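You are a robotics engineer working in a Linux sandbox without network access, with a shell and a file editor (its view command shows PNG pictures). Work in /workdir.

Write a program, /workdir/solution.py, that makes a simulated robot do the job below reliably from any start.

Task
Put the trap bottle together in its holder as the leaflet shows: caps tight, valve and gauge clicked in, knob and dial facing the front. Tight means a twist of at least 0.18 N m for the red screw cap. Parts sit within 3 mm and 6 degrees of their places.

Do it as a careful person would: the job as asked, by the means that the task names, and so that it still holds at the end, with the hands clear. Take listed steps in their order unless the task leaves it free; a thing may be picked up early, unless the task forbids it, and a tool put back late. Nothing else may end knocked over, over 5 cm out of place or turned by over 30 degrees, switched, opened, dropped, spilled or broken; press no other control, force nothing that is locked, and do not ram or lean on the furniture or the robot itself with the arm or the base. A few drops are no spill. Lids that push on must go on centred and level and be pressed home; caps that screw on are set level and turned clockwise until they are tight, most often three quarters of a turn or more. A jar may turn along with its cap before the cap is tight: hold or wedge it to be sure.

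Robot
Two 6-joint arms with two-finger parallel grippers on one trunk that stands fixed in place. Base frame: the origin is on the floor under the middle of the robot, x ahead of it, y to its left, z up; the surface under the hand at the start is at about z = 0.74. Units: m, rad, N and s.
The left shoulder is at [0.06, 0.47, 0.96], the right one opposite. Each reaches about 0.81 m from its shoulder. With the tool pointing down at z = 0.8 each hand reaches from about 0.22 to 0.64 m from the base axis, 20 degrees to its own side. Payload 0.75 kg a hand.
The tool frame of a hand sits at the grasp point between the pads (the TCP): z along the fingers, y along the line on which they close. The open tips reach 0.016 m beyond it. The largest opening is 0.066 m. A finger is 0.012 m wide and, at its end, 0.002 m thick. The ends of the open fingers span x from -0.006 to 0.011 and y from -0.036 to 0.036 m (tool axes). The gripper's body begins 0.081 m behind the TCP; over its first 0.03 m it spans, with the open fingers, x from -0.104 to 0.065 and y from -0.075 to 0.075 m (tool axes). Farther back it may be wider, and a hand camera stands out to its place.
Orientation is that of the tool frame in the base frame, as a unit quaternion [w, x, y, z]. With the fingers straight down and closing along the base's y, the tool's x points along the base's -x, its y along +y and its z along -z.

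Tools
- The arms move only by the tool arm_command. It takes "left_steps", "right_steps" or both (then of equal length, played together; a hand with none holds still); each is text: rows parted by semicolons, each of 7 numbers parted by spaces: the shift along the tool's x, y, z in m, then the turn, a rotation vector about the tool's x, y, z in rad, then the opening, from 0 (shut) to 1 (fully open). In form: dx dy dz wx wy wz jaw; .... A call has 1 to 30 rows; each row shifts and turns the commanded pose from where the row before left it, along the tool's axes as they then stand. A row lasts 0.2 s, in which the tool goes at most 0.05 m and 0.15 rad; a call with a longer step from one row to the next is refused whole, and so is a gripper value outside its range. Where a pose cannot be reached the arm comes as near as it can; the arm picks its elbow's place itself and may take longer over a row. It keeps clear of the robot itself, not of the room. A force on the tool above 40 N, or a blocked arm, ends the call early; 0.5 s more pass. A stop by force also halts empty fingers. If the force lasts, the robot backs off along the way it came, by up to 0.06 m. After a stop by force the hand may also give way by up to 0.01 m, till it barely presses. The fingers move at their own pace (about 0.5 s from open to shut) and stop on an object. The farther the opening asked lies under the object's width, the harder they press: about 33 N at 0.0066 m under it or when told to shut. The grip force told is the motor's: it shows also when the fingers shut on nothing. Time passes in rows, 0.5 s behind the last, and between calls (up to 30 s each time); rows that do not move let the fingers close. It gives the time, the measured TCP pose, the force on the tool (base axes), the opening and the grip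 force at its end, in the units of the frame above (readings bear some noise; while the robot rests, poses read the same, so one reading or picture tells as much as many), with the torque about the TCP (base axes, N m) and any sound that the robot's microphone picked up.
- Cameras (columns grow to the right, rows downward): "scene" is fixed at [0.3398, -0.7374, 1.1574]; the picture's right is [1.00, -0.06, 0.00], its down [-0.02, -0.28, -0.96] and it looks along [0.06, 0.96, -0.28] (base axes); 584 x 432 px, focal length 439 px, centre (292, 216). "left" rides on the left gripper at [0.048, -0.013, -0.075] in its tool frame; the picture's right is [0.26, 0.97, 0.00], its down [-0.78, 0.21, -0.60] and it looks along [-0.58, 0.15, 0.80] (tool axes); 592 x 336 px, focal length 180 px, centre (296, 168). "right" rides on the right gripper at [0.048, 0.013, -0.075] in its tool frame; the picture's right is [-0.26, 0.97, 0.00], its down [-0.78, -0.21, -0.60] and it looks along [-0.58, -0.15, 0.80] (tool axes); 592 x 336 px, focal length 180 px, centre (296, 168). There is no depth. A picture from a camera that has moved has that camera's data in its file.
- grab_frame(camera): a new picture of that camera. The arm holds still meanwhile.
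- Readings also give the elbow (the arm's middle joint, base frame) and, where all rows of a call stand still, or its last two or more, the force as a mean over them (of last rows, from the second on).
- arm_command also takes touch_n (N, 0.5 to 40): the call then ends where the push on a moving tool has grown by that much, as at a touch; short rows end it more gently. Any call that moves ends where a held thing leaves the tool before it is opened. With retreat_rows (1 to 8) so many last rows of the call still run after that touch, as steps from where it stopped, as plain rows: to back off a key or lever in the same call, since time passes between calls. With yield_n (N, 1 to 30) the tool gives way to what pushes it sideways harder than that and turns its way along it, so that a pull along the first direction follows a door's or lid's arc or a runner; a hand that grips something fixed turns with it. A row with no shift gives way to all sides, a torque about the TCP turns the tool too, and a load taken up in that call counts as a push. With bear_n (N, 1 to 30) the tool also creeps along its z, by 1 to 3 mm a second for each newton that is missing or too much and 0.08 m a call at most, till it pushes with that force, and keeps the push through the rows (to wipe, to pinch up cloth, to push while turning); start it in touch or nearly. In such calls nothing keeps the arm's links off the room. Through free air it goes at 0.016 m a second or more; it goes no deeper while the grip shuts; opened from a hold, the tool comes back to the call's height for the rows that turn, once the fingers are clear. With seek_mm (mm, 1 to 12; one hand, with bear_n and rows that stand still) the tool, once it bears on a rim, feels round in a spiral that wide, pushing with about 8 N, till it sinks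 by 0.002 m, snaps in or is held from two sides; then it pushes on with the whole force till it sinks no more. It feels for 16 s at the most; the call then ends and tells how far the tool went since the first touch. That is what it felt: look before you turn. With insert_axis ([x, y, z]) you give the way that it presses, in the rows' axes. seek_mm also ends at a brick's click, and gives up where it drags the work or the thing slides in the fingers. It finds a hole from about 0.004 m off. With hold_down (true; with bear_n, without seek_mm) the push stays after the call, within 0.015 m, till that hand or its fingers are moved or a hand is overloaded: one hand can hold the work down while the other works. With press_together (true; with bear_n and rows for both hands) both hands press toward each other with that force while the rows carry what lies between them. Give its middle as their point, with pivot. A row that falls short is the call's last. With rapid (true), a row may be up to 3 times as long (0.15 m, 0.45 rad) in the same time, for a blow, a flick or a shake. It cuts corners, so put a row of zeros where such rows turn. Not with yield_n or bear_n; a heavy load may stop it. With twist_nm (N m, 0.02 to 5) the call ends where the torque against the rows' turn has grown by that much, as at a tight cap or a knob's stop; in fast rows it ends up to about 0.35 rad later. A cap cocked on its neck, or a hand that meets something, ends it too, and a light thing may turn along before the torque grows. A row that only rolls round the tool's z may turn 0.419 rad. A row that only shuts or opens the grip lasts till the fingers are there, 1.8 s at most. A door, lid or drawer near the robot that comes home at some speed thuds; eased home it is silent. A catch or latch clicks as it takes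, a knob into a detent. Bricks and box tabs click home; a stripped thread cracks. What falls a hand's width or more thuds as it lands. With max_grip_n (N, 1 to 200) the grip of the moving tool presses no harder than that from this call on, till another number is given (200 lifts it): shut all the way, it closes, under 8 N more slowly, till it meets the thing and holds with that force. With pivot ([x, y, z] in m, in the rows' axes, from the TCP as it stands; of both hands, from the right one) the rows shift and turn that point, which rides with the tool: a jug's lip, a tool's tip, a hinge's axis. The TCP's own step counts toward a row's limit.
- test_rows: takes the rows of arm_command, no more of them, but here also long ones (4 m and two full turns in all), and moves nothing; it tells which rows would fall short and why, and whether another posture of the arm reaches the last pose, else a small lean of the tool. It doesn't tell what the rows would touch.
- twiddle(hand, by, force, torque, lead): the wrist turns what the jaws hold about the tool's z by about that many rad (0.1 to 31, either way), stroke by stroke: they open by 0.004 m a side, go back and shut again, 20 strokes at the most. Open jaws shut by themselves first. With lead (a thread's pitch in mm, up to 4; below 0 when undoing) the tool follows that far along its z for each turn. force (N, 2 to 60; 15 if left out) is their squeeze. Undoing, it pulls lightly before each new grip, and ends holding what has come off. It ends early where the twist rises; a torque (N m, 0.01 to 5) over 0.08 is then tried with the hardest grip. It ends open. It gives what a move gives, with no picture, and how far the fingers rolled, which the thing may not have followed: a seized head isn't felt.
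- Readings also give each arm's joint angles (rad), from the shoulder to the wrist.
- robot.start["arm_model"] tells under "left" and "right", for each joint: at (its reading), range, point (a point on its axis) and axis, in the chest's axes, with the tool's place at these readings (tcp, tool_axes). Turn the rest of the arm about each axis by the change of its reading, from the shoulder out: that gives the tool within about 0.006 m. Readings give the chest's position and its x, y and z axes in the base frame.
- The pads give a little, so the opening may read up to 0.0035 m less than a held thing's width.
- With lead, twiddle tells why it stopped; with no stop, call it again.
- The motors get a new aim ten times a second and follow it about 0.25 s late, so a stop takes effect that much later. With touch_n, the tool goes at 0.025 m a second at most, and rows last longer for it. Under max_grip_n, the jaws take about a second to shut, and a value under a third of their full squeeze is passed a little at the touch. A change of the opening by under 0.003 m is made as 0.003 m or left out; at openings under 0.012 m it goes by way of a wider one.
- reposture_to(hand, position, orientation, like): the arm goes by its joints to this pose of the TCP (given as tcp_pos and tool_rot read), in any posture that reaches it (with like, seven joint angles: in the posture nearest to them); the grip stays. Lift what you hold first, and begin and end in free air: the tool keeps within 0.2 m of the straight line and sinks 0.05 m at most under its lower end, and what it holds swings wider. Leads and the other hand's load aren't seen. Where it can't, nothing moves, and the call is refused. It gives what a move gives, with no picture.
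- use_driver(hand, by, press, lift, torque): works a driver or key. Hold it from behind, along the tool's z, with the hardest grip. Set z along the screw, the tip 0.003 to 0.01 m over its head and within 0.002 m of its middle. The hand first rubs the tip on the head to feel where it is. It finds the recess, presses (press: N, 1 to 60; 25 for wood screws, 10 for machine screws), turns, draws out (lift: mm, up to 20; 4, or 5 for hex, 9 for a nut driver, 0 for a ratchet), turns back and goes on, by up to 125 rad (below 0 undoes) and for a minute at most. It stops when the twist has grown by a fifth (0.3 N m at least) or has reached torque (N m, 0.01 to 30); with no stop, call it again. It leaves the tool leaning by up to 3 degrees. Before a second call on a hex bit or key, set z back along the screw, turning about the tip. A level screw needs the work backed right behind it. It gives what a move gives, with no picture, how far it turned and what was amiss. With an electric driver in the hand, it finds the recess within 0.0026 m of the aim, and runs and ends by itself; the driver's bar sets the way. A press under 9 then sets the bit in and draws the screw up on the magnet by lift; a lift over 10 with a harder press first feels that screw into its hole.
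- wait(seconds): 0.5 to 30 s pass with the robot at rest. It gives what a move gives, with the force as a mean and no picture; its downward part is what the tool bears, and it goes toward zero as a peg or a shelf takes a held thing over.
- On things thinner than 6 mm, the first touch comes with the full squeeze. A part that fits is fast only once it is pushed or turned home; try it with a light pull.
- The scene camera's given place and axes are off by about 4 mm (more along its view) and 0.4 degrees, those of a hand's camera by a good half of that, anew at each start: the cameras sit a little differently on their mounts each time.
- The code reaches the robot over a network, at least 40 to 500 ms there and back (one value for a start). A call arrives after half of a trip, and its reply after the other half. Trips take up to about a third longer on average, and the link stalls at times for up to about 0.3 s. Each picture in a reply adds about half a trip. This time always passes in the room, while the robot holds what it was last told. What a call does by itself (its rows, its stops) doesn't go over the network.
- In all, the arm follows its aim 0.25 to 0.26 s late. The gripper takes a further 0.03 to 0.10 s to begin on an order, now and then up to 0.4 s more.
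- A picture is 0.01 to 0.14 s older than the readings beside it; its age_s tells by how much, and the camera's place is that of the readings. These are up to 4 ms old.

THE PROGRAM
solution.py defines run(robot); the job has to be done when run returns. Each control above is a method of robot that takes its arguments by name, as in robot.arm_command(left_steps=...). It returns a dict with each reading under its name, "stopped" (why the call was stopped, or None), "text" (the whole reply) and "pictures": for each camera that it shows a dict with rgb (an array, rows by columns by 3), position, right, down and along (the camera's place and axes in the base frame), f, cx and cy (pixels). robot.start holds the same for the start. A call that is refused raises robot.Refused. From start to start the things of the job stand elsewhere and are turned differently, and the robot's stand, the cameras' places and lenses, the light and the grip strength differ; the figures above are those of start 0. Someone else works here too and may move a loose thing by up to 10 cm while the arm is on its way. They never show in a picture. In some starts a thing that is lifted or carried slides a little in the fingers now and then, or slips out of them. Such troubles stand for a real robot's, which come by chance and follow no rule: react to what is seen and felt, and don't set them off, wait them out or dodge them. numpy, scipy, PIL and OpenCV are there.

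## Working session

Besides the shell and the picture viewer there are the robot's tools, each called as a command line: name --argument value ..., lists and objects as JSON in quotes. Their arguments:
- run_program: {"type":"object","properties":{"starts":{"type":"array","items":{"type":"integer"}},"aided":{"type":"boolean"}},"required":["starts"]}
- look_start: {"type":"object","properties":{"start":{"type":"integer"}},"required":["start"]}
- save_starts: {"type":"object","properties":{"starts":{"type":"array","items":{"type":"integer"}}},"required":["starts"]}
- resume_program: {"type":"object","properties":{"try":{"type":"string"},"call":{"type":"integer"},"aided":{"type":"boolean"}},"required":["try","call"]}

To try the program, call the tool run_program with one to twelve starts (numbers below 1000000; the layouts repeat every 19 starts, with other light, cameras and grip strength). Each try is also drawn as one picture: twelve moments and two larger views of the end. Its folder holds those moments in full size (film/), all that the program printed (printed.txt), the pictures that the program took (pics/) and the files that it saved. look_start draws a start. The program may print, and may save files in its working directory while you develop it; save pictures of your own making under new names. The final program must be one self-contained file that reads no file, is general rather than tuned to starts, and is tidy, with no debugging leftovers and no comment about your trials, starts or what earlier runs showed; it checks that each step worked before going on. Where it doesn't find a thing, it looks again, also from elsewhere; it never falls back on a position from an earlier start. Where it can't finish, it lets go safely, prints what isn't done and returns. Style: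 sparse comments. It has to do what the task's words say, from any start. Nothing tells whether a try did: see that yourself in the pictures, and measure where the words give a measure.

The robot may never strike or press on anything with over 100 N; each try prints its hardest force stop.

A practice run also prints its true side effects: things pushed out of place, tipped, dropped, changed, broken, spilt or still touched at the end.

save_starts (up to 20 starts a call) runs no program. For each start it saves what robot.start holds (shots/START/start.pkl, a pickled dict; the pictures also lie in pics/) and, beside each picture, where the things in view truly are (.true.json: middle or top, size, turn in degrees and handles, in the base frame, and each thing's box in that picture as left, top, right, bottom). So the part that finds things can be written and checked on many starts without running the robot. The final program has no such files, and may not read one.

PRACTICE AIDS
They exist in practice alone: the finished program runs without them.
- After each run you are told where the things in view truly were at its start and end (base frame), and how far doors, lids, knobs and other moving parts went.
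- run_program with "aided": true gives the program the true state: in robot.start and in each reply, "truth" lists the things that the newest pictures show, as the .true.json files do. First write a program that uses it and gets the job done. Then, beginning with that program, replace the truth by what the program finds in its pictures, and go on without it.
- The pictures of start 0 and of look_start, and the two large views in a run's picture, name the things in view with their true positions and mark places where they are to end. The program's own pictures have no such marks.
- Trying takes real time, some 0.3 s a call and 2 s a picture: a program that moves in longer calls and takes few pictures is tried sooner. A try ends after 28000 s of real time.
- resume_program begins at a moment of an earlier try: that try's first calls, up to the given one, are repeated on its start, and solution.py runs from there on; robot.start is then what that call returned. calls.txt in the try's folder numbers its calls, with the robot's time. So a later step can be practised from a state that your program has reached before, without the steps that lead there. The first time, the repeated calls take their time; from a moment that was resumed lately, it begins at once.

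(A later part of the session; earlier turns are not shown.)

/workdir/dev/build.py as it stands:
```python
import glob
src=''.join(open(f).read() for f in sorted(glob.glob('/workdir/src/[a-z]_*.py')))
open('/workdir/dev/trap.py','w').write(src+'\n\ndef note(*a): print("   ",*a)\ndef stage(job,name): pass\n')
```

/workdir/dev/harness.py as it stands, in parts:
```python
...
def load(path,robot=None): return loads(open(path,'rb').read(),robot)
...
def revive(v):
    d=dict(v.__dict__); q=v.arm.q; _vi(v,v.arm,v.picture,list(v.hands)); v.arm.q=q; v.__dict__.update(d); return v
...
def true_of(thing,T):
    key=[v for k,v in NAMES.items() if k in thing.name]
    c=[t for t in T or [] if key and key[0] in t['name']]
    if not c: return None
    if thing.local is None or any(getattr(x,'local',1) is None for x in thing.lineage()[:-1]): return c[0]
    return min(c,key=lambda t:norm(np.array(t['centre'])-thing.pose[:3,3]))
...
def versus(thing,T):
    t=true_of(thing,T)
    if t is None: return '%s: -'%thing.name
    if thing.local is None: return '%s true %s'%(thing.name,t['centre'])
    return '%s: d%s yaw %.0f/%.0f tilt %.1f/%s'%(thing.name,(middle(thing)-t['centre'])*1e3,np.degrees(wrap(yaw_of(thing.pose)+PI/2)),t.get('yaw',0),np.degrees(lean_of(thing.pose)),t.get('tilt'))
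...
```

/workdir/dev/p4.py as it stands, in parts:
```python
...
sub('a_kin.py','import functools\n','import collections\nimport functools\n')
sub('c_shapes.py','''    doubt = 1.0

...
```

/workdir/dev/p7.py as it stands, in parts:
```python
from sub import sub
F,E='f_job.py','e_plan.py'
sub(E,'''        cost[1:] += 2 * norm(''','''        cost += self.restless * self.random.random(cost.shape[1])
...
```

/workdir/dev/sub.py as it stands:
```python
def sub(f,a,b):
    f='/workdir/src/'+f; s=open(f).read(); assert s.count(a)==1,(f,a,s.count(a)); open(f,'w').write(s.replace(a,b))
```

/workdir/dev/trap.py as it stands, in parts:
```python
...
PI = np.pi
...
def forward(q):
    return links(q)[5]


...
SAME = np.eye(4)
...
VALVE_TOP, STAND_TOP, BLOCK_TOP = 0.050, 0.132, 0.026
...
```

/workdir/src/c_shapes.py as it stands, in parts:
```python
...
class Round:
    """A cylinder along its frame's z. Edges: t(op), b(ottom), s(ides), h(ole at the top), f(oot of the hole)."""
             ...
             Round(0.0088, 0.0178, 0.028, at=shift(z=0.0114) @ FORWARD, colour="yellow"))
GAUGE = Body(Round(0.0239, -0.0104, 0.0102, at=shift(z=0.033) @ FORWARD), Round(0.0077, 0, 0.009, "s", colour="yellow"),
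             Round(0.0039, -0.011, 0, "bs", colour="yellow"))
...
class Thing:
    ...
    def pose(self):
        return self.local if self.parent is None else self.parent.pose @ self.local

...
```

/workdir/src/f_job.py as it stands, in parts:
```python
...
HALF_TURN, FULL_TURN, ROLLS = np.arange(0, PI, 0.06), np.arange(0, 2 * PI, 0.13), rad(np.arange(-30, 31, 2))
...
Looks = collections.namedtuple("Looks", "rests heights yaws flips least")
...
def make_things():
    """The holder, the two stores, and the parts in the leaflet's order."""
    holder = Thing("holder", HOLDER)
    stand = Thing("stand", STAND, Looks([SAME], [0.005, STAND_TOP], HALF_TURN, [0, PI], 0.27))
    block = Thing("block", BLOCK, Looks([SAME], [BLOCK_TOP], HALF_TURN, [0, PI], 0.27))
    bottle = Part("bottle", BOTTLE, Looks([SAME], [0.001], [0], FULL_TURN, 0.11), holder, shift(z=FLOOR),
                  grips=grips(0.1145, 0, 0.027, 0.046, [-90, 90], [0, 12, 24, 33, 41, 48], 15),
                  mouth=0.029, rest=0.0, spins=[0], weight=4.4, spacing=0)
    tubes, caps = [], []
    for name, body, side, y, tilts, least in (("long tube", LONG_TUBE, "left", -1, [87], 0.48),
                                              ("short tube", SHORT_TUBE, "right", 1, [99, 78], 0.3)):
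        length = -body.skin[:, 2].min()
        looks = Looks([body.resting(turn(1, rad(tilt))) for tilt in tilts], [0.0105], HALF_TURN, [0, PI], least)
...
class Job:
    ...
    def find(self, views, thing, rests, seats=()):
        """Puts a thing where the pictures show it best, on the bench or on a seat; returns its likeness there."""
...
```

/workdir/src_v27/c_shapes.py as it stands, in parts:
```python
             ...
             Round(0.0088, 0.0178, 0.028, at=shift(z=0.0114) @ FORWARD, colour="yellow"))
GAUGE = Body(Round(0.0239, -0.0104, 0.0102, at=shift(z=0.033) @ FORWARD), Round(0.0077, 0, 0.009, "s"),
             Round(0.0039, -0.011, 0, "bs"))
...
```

```bash
cd /workdir; cat dev/harness.py; cat dev/final.py; cat dev/dry.py
```

```text
import sys,os,pickle,time,io,traceback; sys.path.insert(0,'/workdir/dev')
import numpy as np, cv2, trap
from trap import *
np.set_printoptions(precision=1,suppress=True,linewidth=200)
def wrap(a): return (a+PI)%(2*PI)-PI
BODIES={k:v for k,v in vars(trap).items() if isinstance(v,Body)}
class P(pickle.Pickler):
    def persistent_id(s,o):
        if isinstance(o,Proxy) or type(o).__name__ in('Robot','R'): return 'robot'
        if isinstance(o,Body):
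            for k,v in BODIES.items():
                if v is o: return k
class U(pickle.Unpickler):
    def persistent_load(s,k): return s.robot if k=='robot' else BODIES[k]
def dumps(o): b=io.BytesIO(); P(b).dump(o); return b.getvalue()
def loads(b,robot=None): u=U(io.BytesIO(b)); u.robot=robot; return u.load()
def load(path,robot=None): return loads(open(path,'rb').read(),robot)
class Proxy:
    def __init__(s,r): s.r=r; s.n=0; s.start=r.start; s.Refused=r.Refused; s.truth=None; s.clock=0; s.t0=time.time()
    def __getattr__(s,k):
        f=getattr(s.r,k)
        def call(**a):
            s.n+=1; x=f(**a); s.clock=x.get('clock',s.clock)
            if x.get('truth'): s.truth=x['truth']
            extra=[l for l in x.get('text','').split('\n') if l.startswith('heard')]
            if extra or x.get('stopped'): print('      [%d %.0fs]'%(s.n,s.clock),x.get('stopped') or '',*extra)
            return x
        return call
_vi=View.__init__
def vinit(s,arm,picture,arms): _vi(s,arm,picture,arms); s.picture=picture; s.truth=getattr(arm.robot,'truth',None); s.n=getattr(arm.robot,'n',0)
View.__init__=vinit
View.__getstate__=lambda s:{k:v for k,v in s.__dict__.items() if k not in('light','image','grain','masks')}
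def revive(v):
    d=dict(v.__dict__); q=v.arm.q; _vi(v,v.arm,v.picture,list(v.hands)); v.arm.q=q; v.__dict__.update(d); return v
NAMES={'stand':'tube stand','block':'fitting','cap':'screw cap','bottle':'three','long':'long dip','short':'short out','valve':'vent valve','gauge':'vacuum gauge'}
def true_of(thing,T):
    key=[v for k,v in NAMES.items() if k in thing.name]
    c=[t for t in T or [] if key and key[0] in t['name']]
    if not c: return None
    if thing.local is None or any(getattr(x,'local',1) is None for x in thing.lineage()[:-1]): return c[0]
    return min(c,key=lambda t:norm(np.array(t['centre'])-thing.pose[:3,3]))
def middle(thing):
    return apply(thing.pose,thing.body.middle)
def versus(thing,T):
    t=true_of(thing,T)
    if t is None: return '%s: -'%thing.name
    if thing.local is None: return '%s true %s'%(thing.name,t['centre'])
    return '%s: d%s yaw %.0f/%.0f tilt %.1f/%s'%(thing.name,(middle(thing)-t['centre'])*1e3,np.degrees(wrap(yaw_of(thing.pose)+PI/2)),t.get('yaw',0),np.degrees(lean_of(thing.pose)),t.get('tilt'))
def overlay(v,things,scale=1,crop=None,others=None):
    im=cv2.resize(v.picture['rgb'],None,fx=scale,fy=scale,interpolation=cv2.INTER_CUBIC)
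    for t in things:
        _,px,n,l,g=v.outline(t,others or things)
        for p,gl in zip(px*scale,g):
            x,y=int(p[0]),int(p[1]); r=max(scale//3,1); im[y:y+r,x:x+r]=(255,0,255) if gl else (0,255,0)
    if crop is not None:
        c=v.project(np.array(crop[0])); h=crop[1]*scale; im=cv2.getRectSubPix(im,(2*h,2*h),(float(np.clip(c[0],0,592))*scale,float(np.clip(c[1],0,336))*scale))
    return im
JOB=[None]; VIEWS=[]; COUNT=[0]
def note(*a):
    r=JOB[0].robot; print('   %d %.0fs'%(r.n,r.clock),*a,flush=True)
    if a[0] in ('TROUBLE','GAVE UP','MISSED','SUMMARY') and 'let fall' not in str(a[1]): say('%d %.0fs'%(r.n,r.clock),*a)
OUT=[sys.stdout]
LAST=[None]
def say(*a):
    t=' '.join(map(str,a))[:130]
    if t.split(' ',2)[-1]!=LAST[0]: OUT[0].write(t+'\n'); OUT[0].flush()
    LAST[0]=t.split(' ',2)[-1]
def stage(job,name):
    r=job.robot; open('stage_%d.pkl'%r.n,'wb').write(dumps(job)); print('== stage %d after %s, clock %.0f, real %.0f'%(r.n,name,r.clock,time.time()-r.t0),flush=True)
trap.note=note; trap.stage=stage
_look=Job.look
def look(s,arm):
    v=_look(s,arm); VIEWS.append(v); v.before=dumps(([t.local for t in s.space.things],)); return v
Job.look=look
def logged(name):
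    f=getattr(Job,name)
    def g(s,*a,**k):
        VIEWS.clear()
        try: return f(s,*a,**k)
        finally:
            if VIEWS:
                part=[x for x in a if isinstance(x,Thing)]
                open('%s_%d.pkl'%(name,s.robot.n),'wb').write(dumps((s,list(VIEWS),part)))
                T=[t for v in VIEWS for t in v.truth or []]
                if T:
                    things=s.space.things[1:] if not part else [t for t in part if t is not s.holder]
                    print('         truth',' | '.join(versus(t,T) for t in things))
            VIEWS.clear()
    setattr(Job,name,g)
for n in ('survey','confirm','measure','search','inspect'):
    if hasattr(Job,n): logged(n)
def rebuilt(old,r):
    """a fresh Job (present specs) with the old one's state"""
    class R: start=pickle.load(open('/workdir/shots/0/start.pkl','rb'))
    job=Job(R()); job.robot=r; m=dict(zip(old.arms+old.space.things,job.arms+job.space.things))
    for a in old.arms: m[a].__dict__.update(a.__dict__)
    for t in old.space.things:
        m[t].local=t.local; m[t].parent=m.get(t.parent)
        for k in ('done','clicked','lost','grip','place'):
            if k in t.__dict__: setattr(m[t],k,t.__dict__[k])
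    job.space.room=room_around(job.holder.pose); job.space.middle=job.holder.pose[:2,3]; return job
def start(robot,resume=None):
    OUT[0]=sys.stdout; sys.stdout=open('log.txt','w')
    r=Proxy(robot)
    if resume:
        old=load(resume,r); r.n=int(resume.split('_')[-1][:-4]); job=rebuilt(old,r)
    else: job=Job(r)
    JOB[0]=job; return job

def full(robot,resume=None,before=None,upto=None):
    job=start(robot,resume)
    if not resume: job.survey(); stage(job,'survey')
    for p in job.parts:
        if p.done: continue
        if upto is not None and job.parts.index(p)>upto: return
        if before: before(job,p)
        n=job.robot.n
        try: job.install(p); note('DONE',p.name); say('done',p.name,job.robot.n-n)
        except Exception as e:
            traceback.print_exc(file=sys.stdout); note('GAVE UP',p.name,repr(e))
            open('fail_%d.pkl'%job.robot.n,'wb').write(dumps((job,list(VIEWS),[p])))
            if p.parent in job.arms or p is job.bottle or not before or p.name=='valve': break
            p.local=None; p.parent=None; p.lost=False
            for q in job.parts:
                if q.guide is p: q.guide=None
    job.leave()
    VIEWS.clear()
    for a in job.arms: job.look(a)
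DROP=[None]
_travel=Space.travel; _track=Arm.track; _send=Arm.send
ARMED=[None]
def travel(s,arm,goal,speed=0.2):
    if DROP[0] is not None and s.load(arm): ARMED[0]=DROP[0]; DROP[0]=None
    try: return _travel(s,arm,goal,speed)
    finally: ARMED[0]=None
def track(arm,path,speed=0.12,free=True,**o):
    if ARMED[0] is None: return _track(arm,path,speed,free,**o)
    frac=ARMED[0]; ARMED[0]=None
    path=np.vstack([arm.q,path]); tips=forward(path)[:,:3,3]; s=np.r_[0,np.cumsum(norm(np.diff(tips,axis=0),axis=1))]
    k=max(int(np.searchsorted(s,frac*s[-1])),1); _track(arm,path[1:k+1],speed)
    arm.grip(arm.gap+0.012); arm.grip(0); raise Failed('let fall')
SENT=[]
def send(arm,aims,**o):
    q0,a0,sag=arm.q.copy(),arm.aim.copy(),arm.sag.copy()
    try: return _send(arm,aims,**o)
    finally:
        caller=[f.name for f in traceback.extract_stack()[-7:-1]]
        SENT.append(dict(n=getattr(arm.robot,'n',0),hand=arm.hand,q0=q0,a0=a0,sag=sag,aims=np.array(aims),q=arm.q.copy(),aim=arm.aim.copy(),force=arm.force,torque=arm.torque,gap=arm.gap,caller=caller,o=o))
Space.travel=travel; Arm.track=track; Arm.send=send
def dropping(robot,names=None,lo=0.05,hi=0.9,resume=None):
    def before(job,p):
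        DROP[0]=None
        if p is not job.bottle and (names is None or any(n in p.name for n in names)):
            DROP[0]=np.random.default_rng(int(abs(job.arms[0].errors[0])*1e8)+job.robot.n).uniform(lo,hi)
    full(robot,resume,before=before)
def guarded(f):
    def g(*a,**k):
        try: return f(*a,**k)
        except Exception as e:
            traceback.print_exc(file=sys.stdout); say('CRASH',repr(e))
        finally:
            sys.stdout.flush(); pickle.dump(SENT,open('sent.pkl','wb'))
    return g
full=guarded(full)
"""src -> self-contained file without the dev statements"""
import ast,glob,sys,re
src=''.join(open(f).read() for f in sorted(glob.glob('/workdir/src/[a-z]_*.py')))
lines=src.split('\n'); drop=set()
for node in ast.walk(ast.parse(src)):
    if isinstance(node,ast.Expr) and isinstance(node.value,ast.Call) and getattr(node.value.func,'id','') in('note','stage'):
        drop|=set(range(node.lineno-1,node.end_lineno))
drop|={i for i,l in enumerate(lines) if l.endswith('# dev')}
out='\n'.join(l for i,l in enumerate(lines) if i not in drop)
out=re.sub(r'^(\s*)\w+ = (.*?)  # dev value$',r'\1\2',out,flags=re.M)
tree=ast.parse(out)
for f in ast.walk(tree):
    if isinstance(f,ast.FunctionDef):
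        st={n.id for n in ast.walk(f) if isinstance(n,ast.Name) and isinstance(n.ctx,ast.Store)}|{a.arg for a in f.args.args}
        ld={n.id for n in ast.walk(f) if isinstance(n,ast.Name) and isinstance(n.ctx,ast.Load)}
        if st-ld-{'_','self'}: print('unused in',f.name,st-ld-{'_','self'})
names=[n.name for n in ast.walk(tree) if isinstance(n,(ast.FunctionDef,ast.ClassDef))]+[t.id for n in tree.body if isinstance(n,ast.Assign) for x in n.targets for t in ast.walk(x) if isinstance(t,ast.Name)]
for n in set(names):
    if len(re.findall(r'\b%s\b'%n,out))<2 and n not in('run',): print('unused name',n)
print('long lines',[i+1 for i,l in enumerate(out.split('\n')) if len(l)>130],len(out.split('\n')),'lines')
open(sys.argv[1] if len(sys.argv)>1 else '/workdir/dev/final_solution.py','w').write(out)
import sys,json,glob,pickle,time; sys.path.insert(0,'/workdir/dev')
import numpy as np, trap
from trap import *
np.set_printoptions(precision=1,suppress=True,linewidth=170)
def truth_pose(t):
    y=rad(t.get('yaw',90)-90); n=t['name']; c=np.array(t['centre'])
    off={'three-neck bottle':.0135}.get(n,0)
    return standing(c[0]-off*np.cos(y),c[1]-off*np.sin(y),y)
def layout(s):
    T={}
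    for f in glob.glob(f'/workdir/shots/{s}/pics/*.true.json'):
        d=json.load(open(f)); d=d if isinstance(d,list) else d.get('things',d)
        for t in d: T[t['name']+str(t['centre'])]=t
    try:
        for e in pickle.load(open(f'/workdir/runs/022_start{s}/survey.pkl','rb'))['L']:
            for t in e['truth']: T[t['name']+str(t['centre'])]=t
    except FileNotFoundError: pass
    g=lambda k:[truth_pose(t) for t in T.values() if k in t['name']]
    h={0:(.482,.09),1:(.482,.09),2:(.532,-.009),4:(.532,.19),10:(.482,-.06)}.get(s,(.482,.04))
    return dict(holder=standing(*h,PI),bottle=g('three-neck'),stand=g('tube stand'),block=g('fitting'),caps=g('screw cap'))
class R:
    class Refused(Exception): pass
    def __init__(s,n): s.start=pickle.load(open(f'/workdir/shots/{n}/start.pkl','rb'))
def track(self,path,speed=0,free=True,**o): self.q=np.array(path[-1]); self.reply=dict(text='snap',stopped=None); self.torque=np.ones(3); return None
Arm.track=track
def grip(self,o,**k): self.jaw=self.gap=o
Arm.grip=grip
def press(self,goal,force,point,rows=3):
    if force>0: self.q=self.solve(goal)[0]
Arm.press=press
def recover(self,part): raise RuntimeError(LOG[-1])
Job.recover=recover
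_stroke=Job.stroke
Job.stroke=lambda self,arm,cap,row,depth,feel:(_stroke(self,arm,cap,row,depth,feel) and 0,2)
Job.confirm=Job.measure=lambda *a,**k:1
Job.inspect=lambda *a:0
def close(self,arm,part,force=0): arm.jaw=0; arm.gap=part.width
Job.close=close
_v=Space.vantage
def vantage(self,arm,points,*a,**k):
    t=time.time(); M=_v(self,arm,points,*a,**k)
    if M is None: LOG.append('NO-VANTAGE')
    else:
        e=(M@arm.eye())[:3,3]; r=e-points.mean(0); o=a[2][0]-points.mean(0)
        0 and LOG.append('w(%.0f,el%.0f,az%.0f,v%.1f,%.1fs)'%(norm(r)*100,np.degrees(np.arcsin(r[2]/norm(r))),np.degrees(wrap(np.arctan2(r[1],r[0])-np.arctan2(o[1],o[0]))),in_sight(points,e,self.obstacles(arm)).mean(),time.time()-t))
    return M
Space.vantage=vantage
LOG=[]
def note(*a):
    if a[0]=='TROUBLE': LOG.append(str(a[1]))
    if a[0]=='plan':
        t='>'.join('%s%s:%s%s'%(m[0][0],m[1][5:],(m[2] or 'bench')[:5],m[3][5:]) for m in a[1])
        if t not in LOG[-1:]: LOG.append(t)
trap.note=note
_s=Job.stroke_plan
def sp(self,cap):
    arm,row=_s(self,cap); LOG.append('strokes %s %d'%(arm.hand,5*len(row)-5)); return arm,row
Job.stroke_plan=sp
def setup(s):
    L=layout(s); rng=np.random.default_rng(s); job=Job(R(s)); hx,hy=L['holder'][:2,3]
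    job.holder.local=L['holder']; (stand,block),(c1,c2),b=job.stores,job.caps,job.bottle
    b.local=L['bottle'][0]; block.local=L['block'][0]
    stand.local=L['stand'][0] if L['stand'] else standing(hx+rng.uniform(-.02,.09),hy+rng.uniform(.17,.25),PI+rng.uniform(-.5,.5))
    caps=L['caps']+[standing(hx-.1,hy+.22)]; caps=sorted(caps[:2],key=lambda M:-M[1,3]); c1.local,c2.local=caps
    job.space.room=room_around(job.holder.pose); job.space.middle=job.holder.pose[:2,3]
    for a in job.arms: a.q=a.solve(mirrored(a,*PARKED))[0]
    return job
if __name__=='__main__':
  for s in map(int,sys.argv[1:]):
    job=setup(s); print('\n==',s,end=' ')
    for p in job.parts:
        LOG.clear(); t=time.time()
        try: job.install(p)
        except (Failed,RuntimeError) as e:
            LOG.append('FAILED '+str(e)); p.parent=p.socket; p.local=p.seat
            for a in job.arms: a.q=a.solve(mirrored(a,*PARKED))[0]
        print('[%s %.0fs]'%(p.name[:5],time.time()-t),' '.join(LOG),end=' ',flush=True)
```

```bash
cd /workdir/dev; python - <<'E'
from sub import sub
sub('c_shapes.py','Round(0.0077, 0, 0.009, "s", colour="yellow")','Round(0.0077, 0, 0.009, "s")')
E
python build.py
cat > t29.py <<'E'
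from harness import *
import glob
trap.note=lambda *a:None
for f in sorted(glob.glob('/workdir/runs/03[12]*/search_*.pkl')):
    try: job,views,part=load(f)
    except Exception as e: print(f,e); continue
    if part[0].name not in('gauge','block'): continue
    old=part[0]; 
    for v in views: revive(v)
    T=[t for v in views for t in v.truth or []]; was=old.local
    old.local=None; t=true_of(old,T)
    s=job.find(views,old,old.looks.rests)
    print(f[14:],len(views),'%.2f'%s,versus(old,T) if old.local is not None else None,None if old.local is None else old.pose[:3,2]*100,'was',None if was is None else was[:3,2]*100,flush=True)
E
timeout 570 python t29.py
```

```text
/workdir/runs/031_start100/search_178.pkl Grip.__new__() missing 1 required positional argument: 'spare'
/workdir/runs/031_start100/search_261.pkl Grip.__new__() missing 1 required positional argument: 'spare'
/workdir/runs/031_start100/search_299.pkl Grip.__new__() missing 1 required positional argument: 'spare'
/workdir/runs/031_start100/search_344.pkl Grip.__new__() missing 1 required positional argument: 'spare'
/workdir/runs/031_start100/search_496.pkl Grip.__new__() missing 1 required positional argument: 'spare'
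/workdir/runs/031_start100/search_544.pkl Grip.__new__() missing 1 required positional argument: 'spare'
/workdir/runs/031_start100/search_798.pkl Grip.__new__() missing 1 required positional argument: 'spare'
/workdir/runs/031_start100/search_874.pkl Grip.__new__() missing 1 required positional argument: 'spare'
/workdir/runs/031_start100/search_91.pkl Grip.__new__() missing 1 required positional argument: 'spare'
/workdir/runs/031_start102/search_152.pkl Grip.__new__() missing 1 required positional argument: 'spare'
/workdir/runs/031_start102/search_284.pkl Grip.__new__() missing 1 required positional argument: 'spare'
/workdir/runs/031_start102/search_324.pkl Grip.__new__() missing 1 required positional argument: 'spare'
/workdir/runs/031_start102/search_393.pkl Grip.__new__() missing 1 required positional argument: 'spare'
/workdir/runs/031_start102/search_534.pkl Grip.__new__() missing 1 required positional argument: 'spare'
/workdir/runs/031_start102/search_685.pkl Grip.__new__() missing 1 required positional argument: 'spare'
/workdir/runs/031_start102/search_803.pkl Grip.__new__() missing 1 required positional argument: 'spare'
/workdir/runs/031_start104/search_126.pkl Grip.__new__() missing 1 required positional argument: 'spare'
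/workdir/runs/031_start104/search_243.pkl Grip.__new__() missing 1 required positional argument: 'spare'
/workdir/runs/031_start104/search_276.pkl Grip.__new__() missing 1 required positional argument: 'spare'
/workdir/runs/031_start104/search_470.pkl Grip.__new__() missing 1 required positional argument: 'spare'
/workdir/runs/031_start104/search_546.pkl Grip.__new__() missing 1 required positional argument: 'spare'
/workdir/runs/031_start104/search_589.pkl Grip.__new__() missing 1 required positional argument: 'spare'
/workdir/runs/031_start104/search_785.pkl Grip.__new__() missing 1 required positional argument: 'spare'
/workdir/runs/031_start104/search_898.pkl Grip.__new__() missing 1 required positional argument: 'spare'
/workdir/runs/031_start107/search_218.pkl Grip.__new__() missing 1 required positional argument: 'spare'
/workdir/runs/031_start107/search_326.pkl Grip.__new__() missing 1 required positional argument: 'spare'
/workdir/runs/031_start107/search_402.pkl Grip.__new__() missing 1 required positional argument: 'spare'
/workdir/runs/031_start107/search_436.pkl Grip.__new__() missing 1 required positional argument: 'spare'
/workdir/runs/031_start107/search_639.pkl Grip.__new__() missing 1 required positional argument: 'spare'
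/workdir/runs/031_start107/search_715.pkl Grip.__new__() missing 1 required positional argument: 'spare'
/workdir/runs/031_start107/search_759.pkl Grip.__new__() missing 1 required positional argument: 'spare'
/workdir/runs/031_start107/search_843.pkl Grip.__new__() missing 1 required positional argument: 'spare'
/workdir/runs/031_start110/search_1018.pkl Grip.__new__() missing 1 required positional argument: 'spare'
/workdir/runs/031_start110/search_147.pkl Grip.__new__() missing 1 required positional argument: 'spare'
/workdir/runs/031_start110/search_281.pkl Grip.__new__() missing 1 required positional argument: 'spare'
/workdir/runs/031_start110/search_377.pkl Grip.__new__() missing 1 required positional argument: 'spare'
/workdir/runs/031_start110/search_484.pkl Grip.__new__() missing 1 required positional argument: 'spare'
/workdir/runs/031_start110/search_560.pkl Grip.__new__() missing 1 required positional argument: 'spare'
/workdir/runs/031_start110/search_594.pkl Grip.__new__() missing 1 required positional argument: 'spare'
/workdir/runs/031_start110/search_760.pkl Grip.__new__() missing 1 required positional argument: 'spare'
/workdir/runs/031_start110/search_934.pkl Grip.__new__() missing 1 required positional argument: 'spare'
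/workdir/runs/031_start95/search_143.pkl Grip.__new__() missing 1 required positional argument: 'spare'
/workdir/runs/031_start95/search_320.pkl Grip.__new__() missing 1 required positional argument: 'spare'
/workdir/runs/031_start95/search_396.pkl Grip.__new__() missing 1 required positional argument: 'spare'
/workdir/runs/031_start95/search_513.pkl Grip.__new__() missing 1 required positional argument: 'spare'
/workdir/runs/031_start95/search_560.pkl Grip.__new__() missing 1 required positional argument: 'spare'
/workdir/runs/031_start95/search_717.pkl Grip.__new__() missing 1 required positional argument: 'spare'
/workdir/runs/031_start95/search_889.pkl Grip.__new__() missing 1 required positional argument: 'spare'
/workdir/runs/031_start95/search_985.pkl Grip.__new__() missing 1 required positional argument: 'spare'
/workdir/runs/031_start97/search_1037.pkl Grip.__new__() missing 1 required positional argument: 'spare'
/workdir/runs/031_start97/search_1119.pkl Grip.__new__() missing 1 required positional argument: 'spare'
/workdir/runs/031_start97/search_211.pkl Grip.__new__() missing 1 required positional argument: 'spare'
/workdir/runs/031_start97/search_258.pkl Grip.__new__() missing 1 required positional argument: 'spare'
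/workdir/runs/031_start97/search_377.pkl Grip.__new__() missing 1 required positional argument: 'spare'
/workdir/runs/031_start97/search_466.pkl Grip.__new__() missing 1 required positional argument: 'spare'
/workdir/runs/031_start97/search_507.pkl Grip.__new__() missing 1 required positional argument: 'spare'
/workdir/runs/031_start97/search_667.pkl Grip.__new__() missing 1 required positional argument: 'spare'
/workdir/runs/031_start97/search_812.pkl Grip.__new__() missing 1 required positional argument: 'spare'
/workdir/runs/031_start97/search_865.pkl Grip.__new__() missing 1 required positional argument: 'spare'
/workdir/runs/031_start98/search_236.pkl Grip.__new__() missing 1 required positional argument: 'spare'
/workdir/runs/031_start98/search_320.pkl Grip.__new__() missing 1 required positional argument: 'spare'
/workdir/runs/031_start98/search_408.pkl Grip.__new__() missing 1 required positional argument: 'spare'
/workdir/runs/031_start98/search_451.pkl Grip.__new__() missing 1 required positional argument: 'spare'
/workdir/runs/031_start98/search_626.pkl Grip.__new__() missing 1 required positional argument: 'spare'
/workdir/runs/031_start98/search_818.pkl Grip.__new__() missing 1 required positional argument: 'spare'
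/workdir/runs/031_start98/search_894.pkl Grip.__new__() missing 1 required positional argument: 'spare'
032_start116/search_594.pkl 41 0.10 gauge: d[  37.5 -136.9  730.8] yaw -106/159 tilt 98.4/90 [-93.6  32.1 -14.7] was None
032_start116/search_672.pkl 35 0.11 gauge: d[  38.9 -136.1  736. ] yaw -108/159 tilt 96.9/90 [-95.5  27.2 -12. ] was None
032_start118/search_501.pkl 6 0.36 block: d[ 2.2 -2.8  1.3] yaw -106/-106 tilt 0.6/0 [  0.9   0.6 100. ] was [  0.   0. 100.]
032_start120/search_478.pkl 6 0.36 block: d[5.4 1.  1.1] yaw -92/-92 tilt 0.4/0 [  0.2   0.6 100. ] was [  0.   0. 100.]
032_start123/search_573.pkl 41 0.43 block: d[1.4 3.6 0.2] yaw -62/-62 tilt 0.3/0 [ -0.5  -0.4 100. ] was None
032_start123/search_651.pkl 35 0.43 block: d[1.4 3.4 0.1] yaw -62/-62 tilt 0.5/0 [ -0.8  -0.2 100. ] was None
```

```bash
cd /workdir; grep -h "confirm" runs/028*/log.txt runs/029*/log.txt | awk '{n=$4; if($5!="like") n=$4"_"$5; for(i=1;i<=NF;i++) if($i=="like") print n,$(i+1)}' | sort -k1,1 -k2,2n | awk '{c[$1]++; if(c[$1]<=5) l[$1]=l[$1]" "$2} END{for(k in c) print k,c[k],l[k]}'; echo; grep -h "confirm" runs/032*/log.txt | awk '{n=$4; if($5!="like") n=$4"_"$5; for(i=1;i<=NF;i++) if($i=="like") print n,$(i+1)}' | sort -k1,1 -k2,2n | awk '{c[$1]++; if(c[$1]<=8) l[$1]=l[$1]" "$2} END{for(k in c) print k,c[k],l[k]}'; grep -B12 -A6 "blocked" runs/032_start114/log.txt | cut -c1-200 | head -60
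```

```text
long_tube 30  0.38 0.40 0.41 0.41 0.42
gauge 20  0.38 0.38 0.39 0.39 0.40
left_cap 20  0.00 0.66 0.69 0.69 0.69
short_tube 20  0.49 0.49 0.54 0.56 0.58
valve 20  0.54 0.57 0.61 0.62 0.64
right_cap 19  0.17 0.67 0.67 0.67 0.67
bottle 68  0.12 0.13 0.14 0.14 0.16

long_tube 24  0.40 0.43 0.45 0.46 0.48 0.48 0.49 0.49
gauge 25  0.27 0.29 0.30 0.31 0.34 0.37 0.37 0.40
left_cap 28  0.01 0.01 0.67 0.68 0.68 0.69 0.69 0.69
short_tube 24  0.47 0.49 0.57 0.58 0.59 0.61 0.62 0.62
valve 24  0.58 0.58 0.59 0.60 0.60 0.60 0.60 0.60
right_cap 29  -0.01 -0.01 0.09 0.67 0.67 0.68 0.68 0.68
bottle 40  0.09 0.16 0.16 0.16 0.17 0.18 0.18 0.19
   54 122s inspect bottle like 0.23 gap 26.7 [0. 0. 0.]
         truth bottle: d[1.  0.9 0.7] yaw -50/-49 tilt 0.7/1
== stage 58 after bottle, clock 130, real 236
   58 130s plan [('left', 'lean 41', 'holder', 'tilt 0')]
   62 141s confirm bottle like 0.25 own 0.25 moved [ 0.5 -1.   0.  -0.  -0.  31.3]
         truth bottle: d[-0.5  1.6  0. ] yaw -48/-49 tilt 0.0/0
   64 144s confirm bottle like 0.27 own 0.27 moved [-0.2 -0.1  0.  -0.   0.   4.4]
         truth bottle: d[-0.4  1.7  0. ] yaw -48/-49 tilt 0.0/0
   76 158s inspect bottle like 0.27 gap 26.7 [0. 0. 0.]
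         truth bottle: d[ 0.4  1.1 -0.2] yaw -48/-49 tilt 0.7/1
== stage 76 after bottle, clock 158, real 273
   76 158s plan [('left', 'lean 40', 'holder', 'tilt 0')]
      [77 162s] stopped in row 9 (left hand): the arm was blocked; the commanded pose is now the measured one
   77 162s TROUBLE the left arm was stopped: stopped in row 9 (left hand): the arm was blocked; the commanded pose is now the measured one
== stage 77 after bottle, clock 162, real 280
   80 164s inspect bottle like 0.17 gap 26.7 [0. 0. 0.]
         truth bottle: d[-1.6  2.6 -0.5] yaw -56/-58 tilt 5.3/1
   80 164s plan [('left', 'lean 40', 'holder', 'tilt 0')]
   82 171s hunt bottle [0.13, 0.19, 0.17, 0.16, 0.19, 0.11, 0.14, 0.17, 0.16, 0.13, 0.16] [ -1.1  -4.7  -2.9 -34.    3.8   7.5]
   82 171s inspect bottle like 0.19 gap 26.7 [ 5.5  1.1 -0.8]
```

```bash
cd /workdir/dev; grep -q "__defaults__" harness.py || sed -i 's/^def wrap(a)/Grip.__new__.__defaults__=(False,)\ndef wrap(a)/' harness.py; sed -i "s#03\[12\]\*#031*#" t29.py; timeout 570 python t29.py; cd ..; grep -h "find block" runs/02[7-9]*/log.txt runs/03*/log.txt | awk '{$1="";$2="";print}' | sort | uniq -c | sort -rn | head -50 | tr '\n' ';' | sed 's/  */ /g; s/find block//g'
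```

```text
031_start102/search_803.pkl 9 0.44 gauge: d[ 0.2  4.9 -0.7] yaw -152/-152 tilt 90.3/90 [-48.6  87.4  -0.5] was [-48.3  87.6  -0.6]
031_start104/search_785.pkl 9 0.33 gauge: d[ 2.5  2.3 -1.6] yaw -76/-79 tilt 90.3/90 [98.6 16.7 -0.5] was [-79.9 -60.   -3.1]
031_start104/search_898.pkl 9 0.34 gauge: d[ 3.3  1.7 -2. ] yaw 170/175 tilt 89.5/90 [ -9.1 -99.6   0.9] was [ -9.5 -99.5  -0.3]
031_start107/search_843.pkl 9 0.43 gauge: d[ 2.7  3.1 -1.8] yaw 74/74 tilt 90.1/90 [-96.3  26.9  -0.1] was [-96.2  27.4   0.2]
031_start110/search_1018.pkl 38 0.08 gauge: d[-441.9 -699.5  735. ] yaw -61/-41 tilt 89.6/90 [-93.2 -36.3   0.6] was None
031_start110/search_934.pkl 47 0.08 gauge: d[-445.9 -706.9  736.4] yaw -106/-41 tilt 97.5/90 [-96.2  23.8 -13.1] was None
031_start95/search_985.pkl 9 0.39 gauge: d[-1.3  1.1 -0.8] yaw -103/-105 tilt 91.0/91 [-96.5  26.2  -1.8] was [-96.5  26.1  -2. ]
031_start97/search_1037.pkl 44 0.10 gauge: d[ -61.7 -349.6  -24.2] yaw -122/15 tilt 96.6/123 [-86.5  48.8 -11.5] was None
031_start97/search_1119.pkl 38 0.12 gauge: d[ -58.9 -344.7  -20.1] yaw -113/15 tilt 96.5/123 [-94.   32.2 -11.2] was None
 6  [0.52]; 4  [0.56]; 4  [0.55]; 4  [0.54]; 3  [0.57]; 3  [0.53]; 3  [0.51]; 2  [np.float64(0.55)]; 2  [np.float64(0.54)]; 2  [np.float64(0.53)]; 2  [0.27, 0.06, 0.05]; 2  [0.26, 0.15, 0.13]; 2  [0.26, 0.14, 0.13]; 2  [0.25, 0.13, 0.14]; 2  [0.24, 0.12, 0.13]; 1  [np.float64(0.58)]; 1  [np.float64(0.57)]; 1  [np.float64(0.52)]; 1  [np.float64(0.51)]; 1  [0.5]; 1  [0.58]; 1  [0.49]; 1  [0.36, 0.18, 0.07]; 1  [0.36, 0.17, 0.08]; 1  [0.28, 0.06, 0.05]; 1  [0.06, 0.28, 0.06];
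```

```bash
cd /workdir/dev; python - <<'E'
from sub import sub
sub('f_job.py','Looks([SAME], [BLOCK_TOP], HALF_TURN, [0, PI], 0.27)','Looks([SAME], [BLOCK_TOP], HALF_TURN, [0, PI], 0.25)')
E
python build.py; cat sent.py; python sent.py ../runs/032_start114 68 84; python sent.py ../runs/032_start115 66 84
```

```text
import sys; sys.path.insert(0,'/workdir/dev')
from harness import *
S=pickle.load(open(sys.argv[1]+'/sent.pkl','rb'))
lo,hi=int(sys.argv[2]),int(sys.argv[3])
for s in S:
    if lo<=s['n']<=hi:
        d=(forward(s['q'])-forward(s['q0']))[:3,3]*1e3
        print(s['n'],s['hand'][0],[c for c in s['caller'] if c in('settle','line','press','grip','travel')],len(s['aims']),'dq',(s['q']-s['q0'])*1e3,'lag',(s['aim']-s['q'])*1e3,'sag',s['sag']*1e3,'dx',d,'F',s['force'])
68 l ['settle'] 1 dq [ -0.   -9.4  14.3   0.4 -10.8   0.8] lag [ -0.3 -51.4 -14.1  -0.8   3.6   9.2] sag [ -1.  -39.7 -12.6  -0.4  -6.6   3.6] dx [-0.8  0.6  1.8] F [ 3.4 -6.6 -1.8]
69 l ['line'] 6 dq [   4.4  144.1 -199.1  -23.    53.7   30.6] lag [  6.1 -15.9 -36.7  -1.1   5.4   5.2] sag [ -1.  -38.3 -18.1  -0.4  -0.6   3.8] dx [ 14.5 -18.5 -23.7] F [-4.7  8.   0. ]
70 l ['settle'] 1 dq [  3.    7.4 -13.7  -0.6   6.2   0.9] lag [  5.3 -18.2 -30.2   7.9   0.9  -6.2] sag [  1.3 -33.3 -25.3   1.    1.2   2.2] dx [ 2.5  0.2 -0.3] F [-4.8  6.3 -0.4]
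71 l ['settle'] 1 dq [ 0.4  0.3 -0.4  2.7  0.2 -3.8] lag [  1.  -32.7  -8.5   7.9  -6.3  -5.5] sag [  1.3 -33.  -23.    3.7   1.2  -0.8] dx [0.5 0.3 0. ] F [ 1.6 -2.8  0.5]
72 l ['settle'] 1 dq [ -0.2  -0.1  11.8  13.4 -12.8  -7.3] lag [  1.1 -32.6 -17.2  -5.2   3.2   6.1] sag [  1.3 -33.  -19.9   4.   -2.1  -0.9] dx [ 0.6  1.  -3. ] F [ 3.7 -5.3  0.4]
73 l ['settle'] 1 dq [-0.2  0.  -9.2 -7.5 15.9  0.4] lag [  1.4 -32.6 -30.3  -9.7  -1.3  11.9] sag [  1.3 -33.  -23.3  -1.    2.3   0.7] dx [-0.7  0.   1.7] F [-0.3  0.8 -0.6]
74 l ['grip'] 1 dq [ 0.  -0.1 -3.  -9.8  8.6 10.3] lag [  1.3 -32.5 -27.3   0.1  -9.9   1.5] sag [  1.3 -33.  -22.1  -5.5  -1.3   6.5] dx [-1.1  0.1  0.1] F [-2.3  3.7 -0.4]
75 l ['line'] 3 dq [ -0.   -5.  -26.7 -19.3  42.   20.9] lag [  1.2 -77.8 -35.2   2.5  -0.4   1.9] sag [  1.3 -44.9 -30.1  -4.1  -6.9   6.5] dx [-1.4 -0.5  9.1] F [ 5.1 -9.1 -8. ]
77 l [] 24 dq [  64.5 -118.8  235.9 -210.6  -63.6  331.1] lag [  1.3 -60.4 -27.9   0.9  -4.6   1.9] sag [  1.3 -60.4 -27.9   0.9  -4.6   1.9] dx [-4.1 37.5 -8.8] F [-4.9  7.7 -0.7]
78 l ['grip'] 1 dq [-0.3  0.8 -2.   1.8  1.  -3.5] lag [  1.6 -61.2 -26.   -0.9  -5.6   5.5] sag [  1.3 -60.4 -27.9   0.9  -4.6   1.9] dx [ 0.2 -0.2  0.1] F [-4.5  7.5 -0.5]
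79 l ['line'] 3 dq [ -0.8   1.  -18.8   4.1  36.3  -6.7] lag [  2.  -95.4 -33.    2.9  -3.5   0.9] sag [  1.3 -60.4 -27.9   0.9  -4.6   1.9] dx [-1.1  0.8  2.6] F [-1.5  2.2 -5.7]
81 l [] 23 dq [ 379.5 -308.5  408.2 -677.5  249.2 1325.3] lag [ 17.8 -95.8 -15.2 -32.1  12.6  16.1] sag [  1.3 -78.  -25.7   0.9  -5.8   3.7] dx [ 23.  160.5  54.9] F [ 3.1 -2.6 -6.1]
83 l ['line'] 1 dq [ -1.6  -6.6  -3.9  12.1   2.8 -14.9] lag [ 14.6 -92.4 -36.8 -30.5  18.2  11. ] sag [ 13.  -78.4 -25.2 -27.9   8.4  10.7] dx [0.3 0.2 3.8] F [ 0.1 -0.8 -7. ]
84 l [] 3 dq [ 20.4  -0.9  15.2 -89.2  11.1  71.3] lag [ 17.3 -64.3 -13.4 -34.4  15.    9.6] sag [ 13.  -78.2 -26.3 -31.   14.   13.1] dx [0.1 0.1 4.3] F [ 1.1 -0.8 -2.7]
66 l ['line'] 3 dq [  4.8 -66.9  92.2 -31.8 -19.7  32.6] lag [  6.2 -51.5  -2.8  -6.6  -1.7  10.1] sag [ -1.7 -30.3 -13.5  -4.4  -5.2   0.5] dx [-7.  11.6 10.4] F [ 5.6 -5.  -0.9]
67 l ['line'] 3 dq [  8.  -67.2  84.  -27.2 -10.2  33.2] lag [  6.5 -51.   -4.   -6.   -1.9   8.8] sag [  1.4 -34.1 -12.9  -3.7  -1.7   4.7] dx [-6.1 13.  12.2] F [ 5.4 -5.7 -1.7]
68 l ['line'] 3 dq [ 10.1 -63.9  71.1 -17.4  -1.3  24.9] lag [  5.4 -52.7   0.1 -10.1  -4.   11.4] sag [  2.  -35.3 -13.2  -3.1  -0.    4.5] dx [-4.9 13.3 13.1] F [ 5.3 -5.  -1.5]
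69 r ['grip'] 1 dq [-3.3 -4.8  7.3  0.4  0.6  1.4] lag [-14.  -10.2  -2.9  13.6  -8.2  -7.9] sag [-12.5 -13.6  -7.   11.2  -6.9  -6.5] dx [-2.2 -0.2 -1.2] F [1.4 0.2 0.9]
70 l ['grip'] 1 dq [ 0.6 -2.5  4.8  0.5  1.2  5.7] lag [  4.8 -50.2  -4.6 -10.6  -5.3   5.7] sag [  1.7 -36.7 -11.3  -5.9  -0.    6. ] dx [-0.6  1.1 -0.5] F [ 3.  -3.5 -1.1]
71 r ['grip'] 1 dq [-0.5 -0.4  0.3  0.2  0.3  0.7] lag [-13.6  -9.9  -3.2  13.4  -8.4  -8.6] sag [-12.5 -13.6  -7.   11.2  -6.9  -6.5] dx [-0.2 -0.  -0. ] F [ 1.6 -0.4  0.3]
72 l ['travel', 'travel'] 22 dq [  175.6    -0.4  -299.4    -3.7   629.6 -2312. ] lag [  7.4 -50.3   1.  -12.8  -3.7   7. ] sag [  1.7 -36.7 -11.3  -5.9  -0.    6. ] dx [22.  60.9 71.4] F [ 5.4 -3.6  0.7]
74 l ['travel', 'travel'] 17 dq [  957.6 -1033.6   993.    560.9   235.1  1820.7] lag [ 19.2 -14.6  -0.9 -13.2  -2.3  25. ] sag [  2.6 -36.3  -9.9  -8.6  -0.    4.2] dx [-146.5  520.4   68.2] F [1.7 0.6 1.2]
75 r ['travel', 'travel'] 12 dq [ 976.7  688.4 -521.6  -45.6  -48.   289.6] lag [ -5.3  -6.8 -29.7   6.5  -2.   -5.2] sag [-12.5 -13.6  -7.   11.2  -6.9  -6.5] dx [ 95.5 359.6 -77.4] F [-3.8 -2.8 -1. ]
77 r ['travel', 'travel'] 15 dq [  103.7    -8.     74.7  -627.6   -92.9 -1078.1] lag [ -6.6 -13.2 -16.9 -10.2 -12.7  -3.6] sag [-10.1 -17.4 -18.3  10.6  -2.7  -8.1] dx [ 49.6 -30.9  22.2] F [-2.9 -2.1 -0.2]
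80 r ['travel', 'travel'] 31 dq [ -80.1  344.6 -478.6 1233.1 -144.5 2628.7] lag [  1.7 -10.5 -29.7  10.1  -8.  -10.2] sag [ -6.3 -22.6 -12.9  -6.   -8.5  -3.6] dx [ -5.6 209.7 -23.8] F [-4.6 -3.  -0.9]
82 r ['travel', 'travel'] 5 dq [ 112.7 -407.6  645.6  167.2 -565.9   96. ] lag [ -2.3 -37.1  -1.   22.8  -1.3 -13. ] sag [ -3.1 -23.8 -18.3   5.9  -6.5  -4.8] dx [-73.6 -25.4  32.7] F [ 3.3  3.1 -1.2]
84 r ['travel', 'travel'] 9 dq [-609.   501.4 -771.6  103.4 1009.8  390.3] lag [  2.5  -3.8 -41.3  17.2  17.   12.6] sag [ -4.7 -23.2 -12.4  18.6  -2.1 -11.2] dx [ 174.8 -176.9  -24.7] F [-7.1 -2.8 -0.7]
```

```bash
cd /workdir; grep -h " plan " runs/032_start11[45]/log.txt | head -24; ls runs/032_start114 | head -30; sed -n 74,80p runs/032_start114/calls.txt | cut -c1-900
```

```text
   38 75s plan [('right', 'lean 12', None, 'tilt 0'), ('left', 'lean 41', 'holder', 'tilt 0')]
   50 106s plan [('right', 'lean 12', None, 'tilt 0'), ('left', 'lean 41', 'holder', 'tilt 0')]
   58 130s plan [('left', 'lean 41', 'holder', 'tilt 0')]
   76 158s plan [('left', 'lean 40', 'holder', 'tilt 0')]
   80 164s plan [('left', 'lean 40', 'holder', 'tilt 0')]
   83 173s plan [('left', 'lean 42', 'holder', 'tilt 0')]
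   118 214s plan [('left', 'lean 35', 'bottle', 'tilt 0')]
   129 236s plan [('left', 'lean 35', 'bottle', 'tilt 0')]
   157 276s plan [('left', 'lean 35', 'bottle', 'tilt 0')]
   173 300s plan [('left', 'lean 35', 'bottle', 'tilt 0')]
   203 344s plan [('left', 'lean 30', 'bottle', 'tilt 0')]
   231 413s plan [('left', 'lean 30', 'bottle', 'tilt 0')]
   244 438s plan [('left', 'lean 30', 'bottle', 'tilt 0')]
   348 640s plan [('left', 'lean 30', 'bottle', 'tilt 0')]
   363 660s plan [('left', 'lean 30', 'bottle', 'tilt 0')]
   452 846s plan [('left', 'lean 35', 'bottle', 'tilt 0')]
   464 862s plan [('left', 'lean 36', 'bottle', 'tilt 0')]
   484 891s plan [('left', 'lean 40', 'valve', 'tilt 0')]
   500 916s plan [('left', 'lean 40', 'valve', 'tilt 0')]
   38 71s plan [('right', 'lean 12', None, 'tilt 0'), ('left', 'lean 48', 'holder', 'tilt 0')]
   51 102s plan [('right', 'lean 12', None, 'tilt 0'), ('left', 'lean 48', 'holder', 'tilt 0')]
   58 122s plan [('left', 'lean 48', 'holder', 'tilt 0')]
   85 173s plan [('left', 'lean 48', 'holder', 'tilt 0')]
   103 202s plan [('left', 'lean 48', 'holder', 'tilt 0')]
calls.txt
confirm_122.pkl
confirm_124.pkl
confirm_161.pkl
confirm_163.pkl
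confirm_208.pkl
confirm_210.pkl
confirm_235.pkl
confirm_237.pkl
confirm_277.pkl
confirm_279.pkl
confirm_351.pkl
confirm_353.pkl
confirm_394.pkl
confirm_396.pkl
confirm_41.pkl
confirm_43.pkl
confirm_455.pkl
confirm_457.pkl
confirm_488.pkl
confirm_490.pkl
confirm_62.pkl
confirm_64.pkl
film
film.png
inspect_129.pkl
inspect_131.pkl
inspect_173.pkl
inspect_175.pkl
inspect_244.pkl
74 156.4 s arm_command
75 157.8 s arm_command
76 158.2 s grab_frame
77 161.6 s arm_command
78 162.6 s arm_command
79 164.0 s arm_command
80 164.3 s grab_frame
```

```bash
cd /workdir/dev; cat > t30.py <<'E'
from harness import *
import glob
rows=[]
for f in sorted(glob.glob('/workdir/runs/0*/sent.pkl')):
    S=pickle.load(open(f,'rb'))
    for i,s in enumerate(S):
        if 'fetch' in s['caller'] and s['caller'][-4:-2]==['line','follow'] or ('fetch' in s['caller'] and 'line' in s['caller'] and 'take' not in s['caller'] and 'inspect' not in s['caller'] and 'set_down' not in s['caller'] and 'reach' not in s['caller']):
            if 0.025<s['gap']<0.029 and 'take' not in s['caller'] and 'reach' not in s['caller'] and 'set_down' not in s['caller']:
                p0,p1=forward(s['q0'])[:3,3],forward(s['q'])[:3,3]
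                nxt=[t for t in S[i+1:i+4] if 'deliver' in t['caller'] and len(t['aims'])>8]
                t=nxt[0] if nxt else None
                blocked = t is not None and np.allclose(t['aim']-t['q'],t['sag'])
                rows.append((s['hand'],np.hypot(*p0[:2]),f[14:26],s['n'],s['q0'][1],s['q0'][2],(p1-p0)[2]*1e3,(s['aim']-s['q'])[1]*1e3,blocked, np.hypot(*forward(t['q'])[:2,3]) if t else 0,(t['aim']-t['q'])[1]*1e3 if t else 0))
for r in sorted(rows): print('%s r %.3f %s %d q1 %.2f q2 %.2f dz %.1f lag %.0f blocked %s  end r %.3f lag %.0f'%r)
E
python t30.py
```

```text
Traceback (most recent call last):
  File "/workdir/dev/t30.py", line 7, in <module>
    if 'fetch' in s['caller'] and s['caller'][-4:-2]==['line','follow'] or ('fetch' in s['caller'] and 'line' in s['caller'] and 'take' not in s['caller'] and 'inspect' not in s['caller'] and 'set_down' not in s['caller'] and 'reach' not in s['caller']):
                  ~^^^^^^^^^^
KeyError: 'caller'
```

```bash
cd /workdir/dev; sed -i "s/    S=pickle.load(open(f,'rb'))/    S=pickle.load(open(f,'rb'))\n    if not S or 'caller' not in S[0]: continue/" t30.py; python t30.py
```

```text
left r 0.658 032_start118 66 q1 0.97 q2 0.79 dz 11.7 lag -78 blocked False  end r 0.548 lag -23
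left r 0.693 031_start104 56 q1 0.96 q2 0.83 dz 6.2 lag -76 blocked False  end r 0.566 lag -54
left r 0.693 031_start104 54 q1 0.97 q2 0.86 dz 13.4 lag -76 blocked False  end r 0.566 lag -54
left r 0.695 032_start123 52 q1 0.97 q2 0.85 dz 15.8 lag -75 blocked False  end r 0.567 lag -59
left r 0.703 031_start95/ 75 q1 0.98 q2 0.84 dz 10.3 lag -71 blocked True  end r 0.661 lag -54
left r 0.706 032_start114 75 q1 1.00 q2 0.79 dz 9.1 lag -78 blocked True  end r 0.673 lag -60
left r 0.730 032_start115 102 q1 1.09 q2 0.67 dz 4.2 lag -93 blocked True  end r 0.687 lag -76
right r 0.467 032_start120 48 q1 0.67 q2 1.27 dz 17.7 lag -57 blocked False  end r 0.536 lag -25
right r 0.475 032_start124 50 q1 0.63 q2 1.36 dz 18.9 lag -57 blocked False  end r 0.588 lag -26
right r 0.491 032_start121 48 q1 0.51 q2 1.56 dz 18.9 lag -57 blocked False  end r 0.504 lag -22
right r 0.492 031_start102 52 q1 0.52 q2 1.55 dz 19.7 lag -53 blocked False  end r 0.506 lag -23
right r 0.494 031_start100 50 q1 0.50 q2 1.58 dz 15.1 lag -56 blocked False  end r 0.508 lag -21
right r 0.494 032_start119 49 q1 0.50 q2 1.58 dz 19.2 lag -50 blocked False  end r 0.508 lag -21
right r 0.502 031_start107 49 q1 0.46 q2 1.84 dz 19.5 lag -52 blocked False  end r 0.660 lag -26
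right r 0.503 032_start125 48 q1 0.53 q2 1.70 dz 19.3 lag -53 blocked False  end r 0.660 lag -24
right r 0.507 032_start121 67 q1 0.81 q2 1.23 dz 17.5 lag -60 blocked False  end r 0.656 lag -20
right r 0.508 032_start119 68 q1 0.75 q2 1.29 dz 16.4 lag -58 blocked False  end r 0.659 lag -24
right r 0.510 031_start100 69 q1 0.74 q2 1.30 dz 18.1 lag -59 blocked True  end r 0.541 lag -42
right r 0.510 031_start102 70 q1 0.81 q2 1.24 dz 17.1 lag -64 blocked False  end r 0.658 lag -25
right r 0.511 031_start102 72 q1 0.79 q2 1.22 dz 1.7 lag -63 blocked False  end r 0.658 lag -25
right r 0.512 031_start100 100 q1 0.66 q2 1.46 dz 17.8 lag -68 blocked False  end r 0.657 lag -29
right r 0.513 032_start117 64 q1 0.77 q2 1.24 dz 19.0 lag -57 blocked False  end r 0.660 lag -27
right r 0.514 031_start98/ 72 q1 0.77 q2 1.25 dz 18.2 lag -58 blocked False  end r 0.661 lag -27
right r 0.515 032_start117 47 q1 0.58 q2 1.45 dz 16.7 lag -60 blocked False  end r 0.509 lag -22
right r 0.515 031_start98/ 51 q1 0.58 q2 1.45 dz 18.7 lag -55 blocked False  end r 0.509 lag -22
right r 0.522 031_start110 47 q1 0.59 q2 1.42 dz 19.2 lag -61 blocked False  end r 0.542 lag -27
right r 0.524 031_start95/ 50 q1 0.67 q2 1.28 dz 17.7 lag -58 blocked False  end r 0.539 lag -22
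right r 0.526 032_start122 49 q1 0.83 q2 1.13 dz 16.8 lag -64 blocked False  end r 0.659 lag -33
right r 0.526 032_start114 49 q1 0.67 q2 1.27 dz 18.5 lag -56 blocked False  end r 0.541 lag -23
right r 0.537 032_start120 70 q1 0.72 q2 1.41 dz 17.6 lag -60 blocked False  end r 0.658 lag -24
right r 0.538 031_start110 65 q1 0.85 q2 1.09 dz 18.2 lag -57 blocked False  end r 0.659 lag -25
right r 0.558 032_start115 50 q1 0.80 q2 1.03 dz 13.9 lag -56 blocked False  end r 0.545 lag -19
right r 0.607 031_start97/ 49 q1 0.71 q2 1.44 dz 18.4 lag -55 blocked False  end r 0.655 lag -14
right r 0.608 032_start116 48 q1 0.72 q2 1.42 dz 16.5 lag -64 blocked False  end r 0.658 lag -32
right r 0.688 032_start118 49 q1 0.92 q2 0.95 dz 12.5 lag -57 blocked False  end r 0.645 lag -23
```

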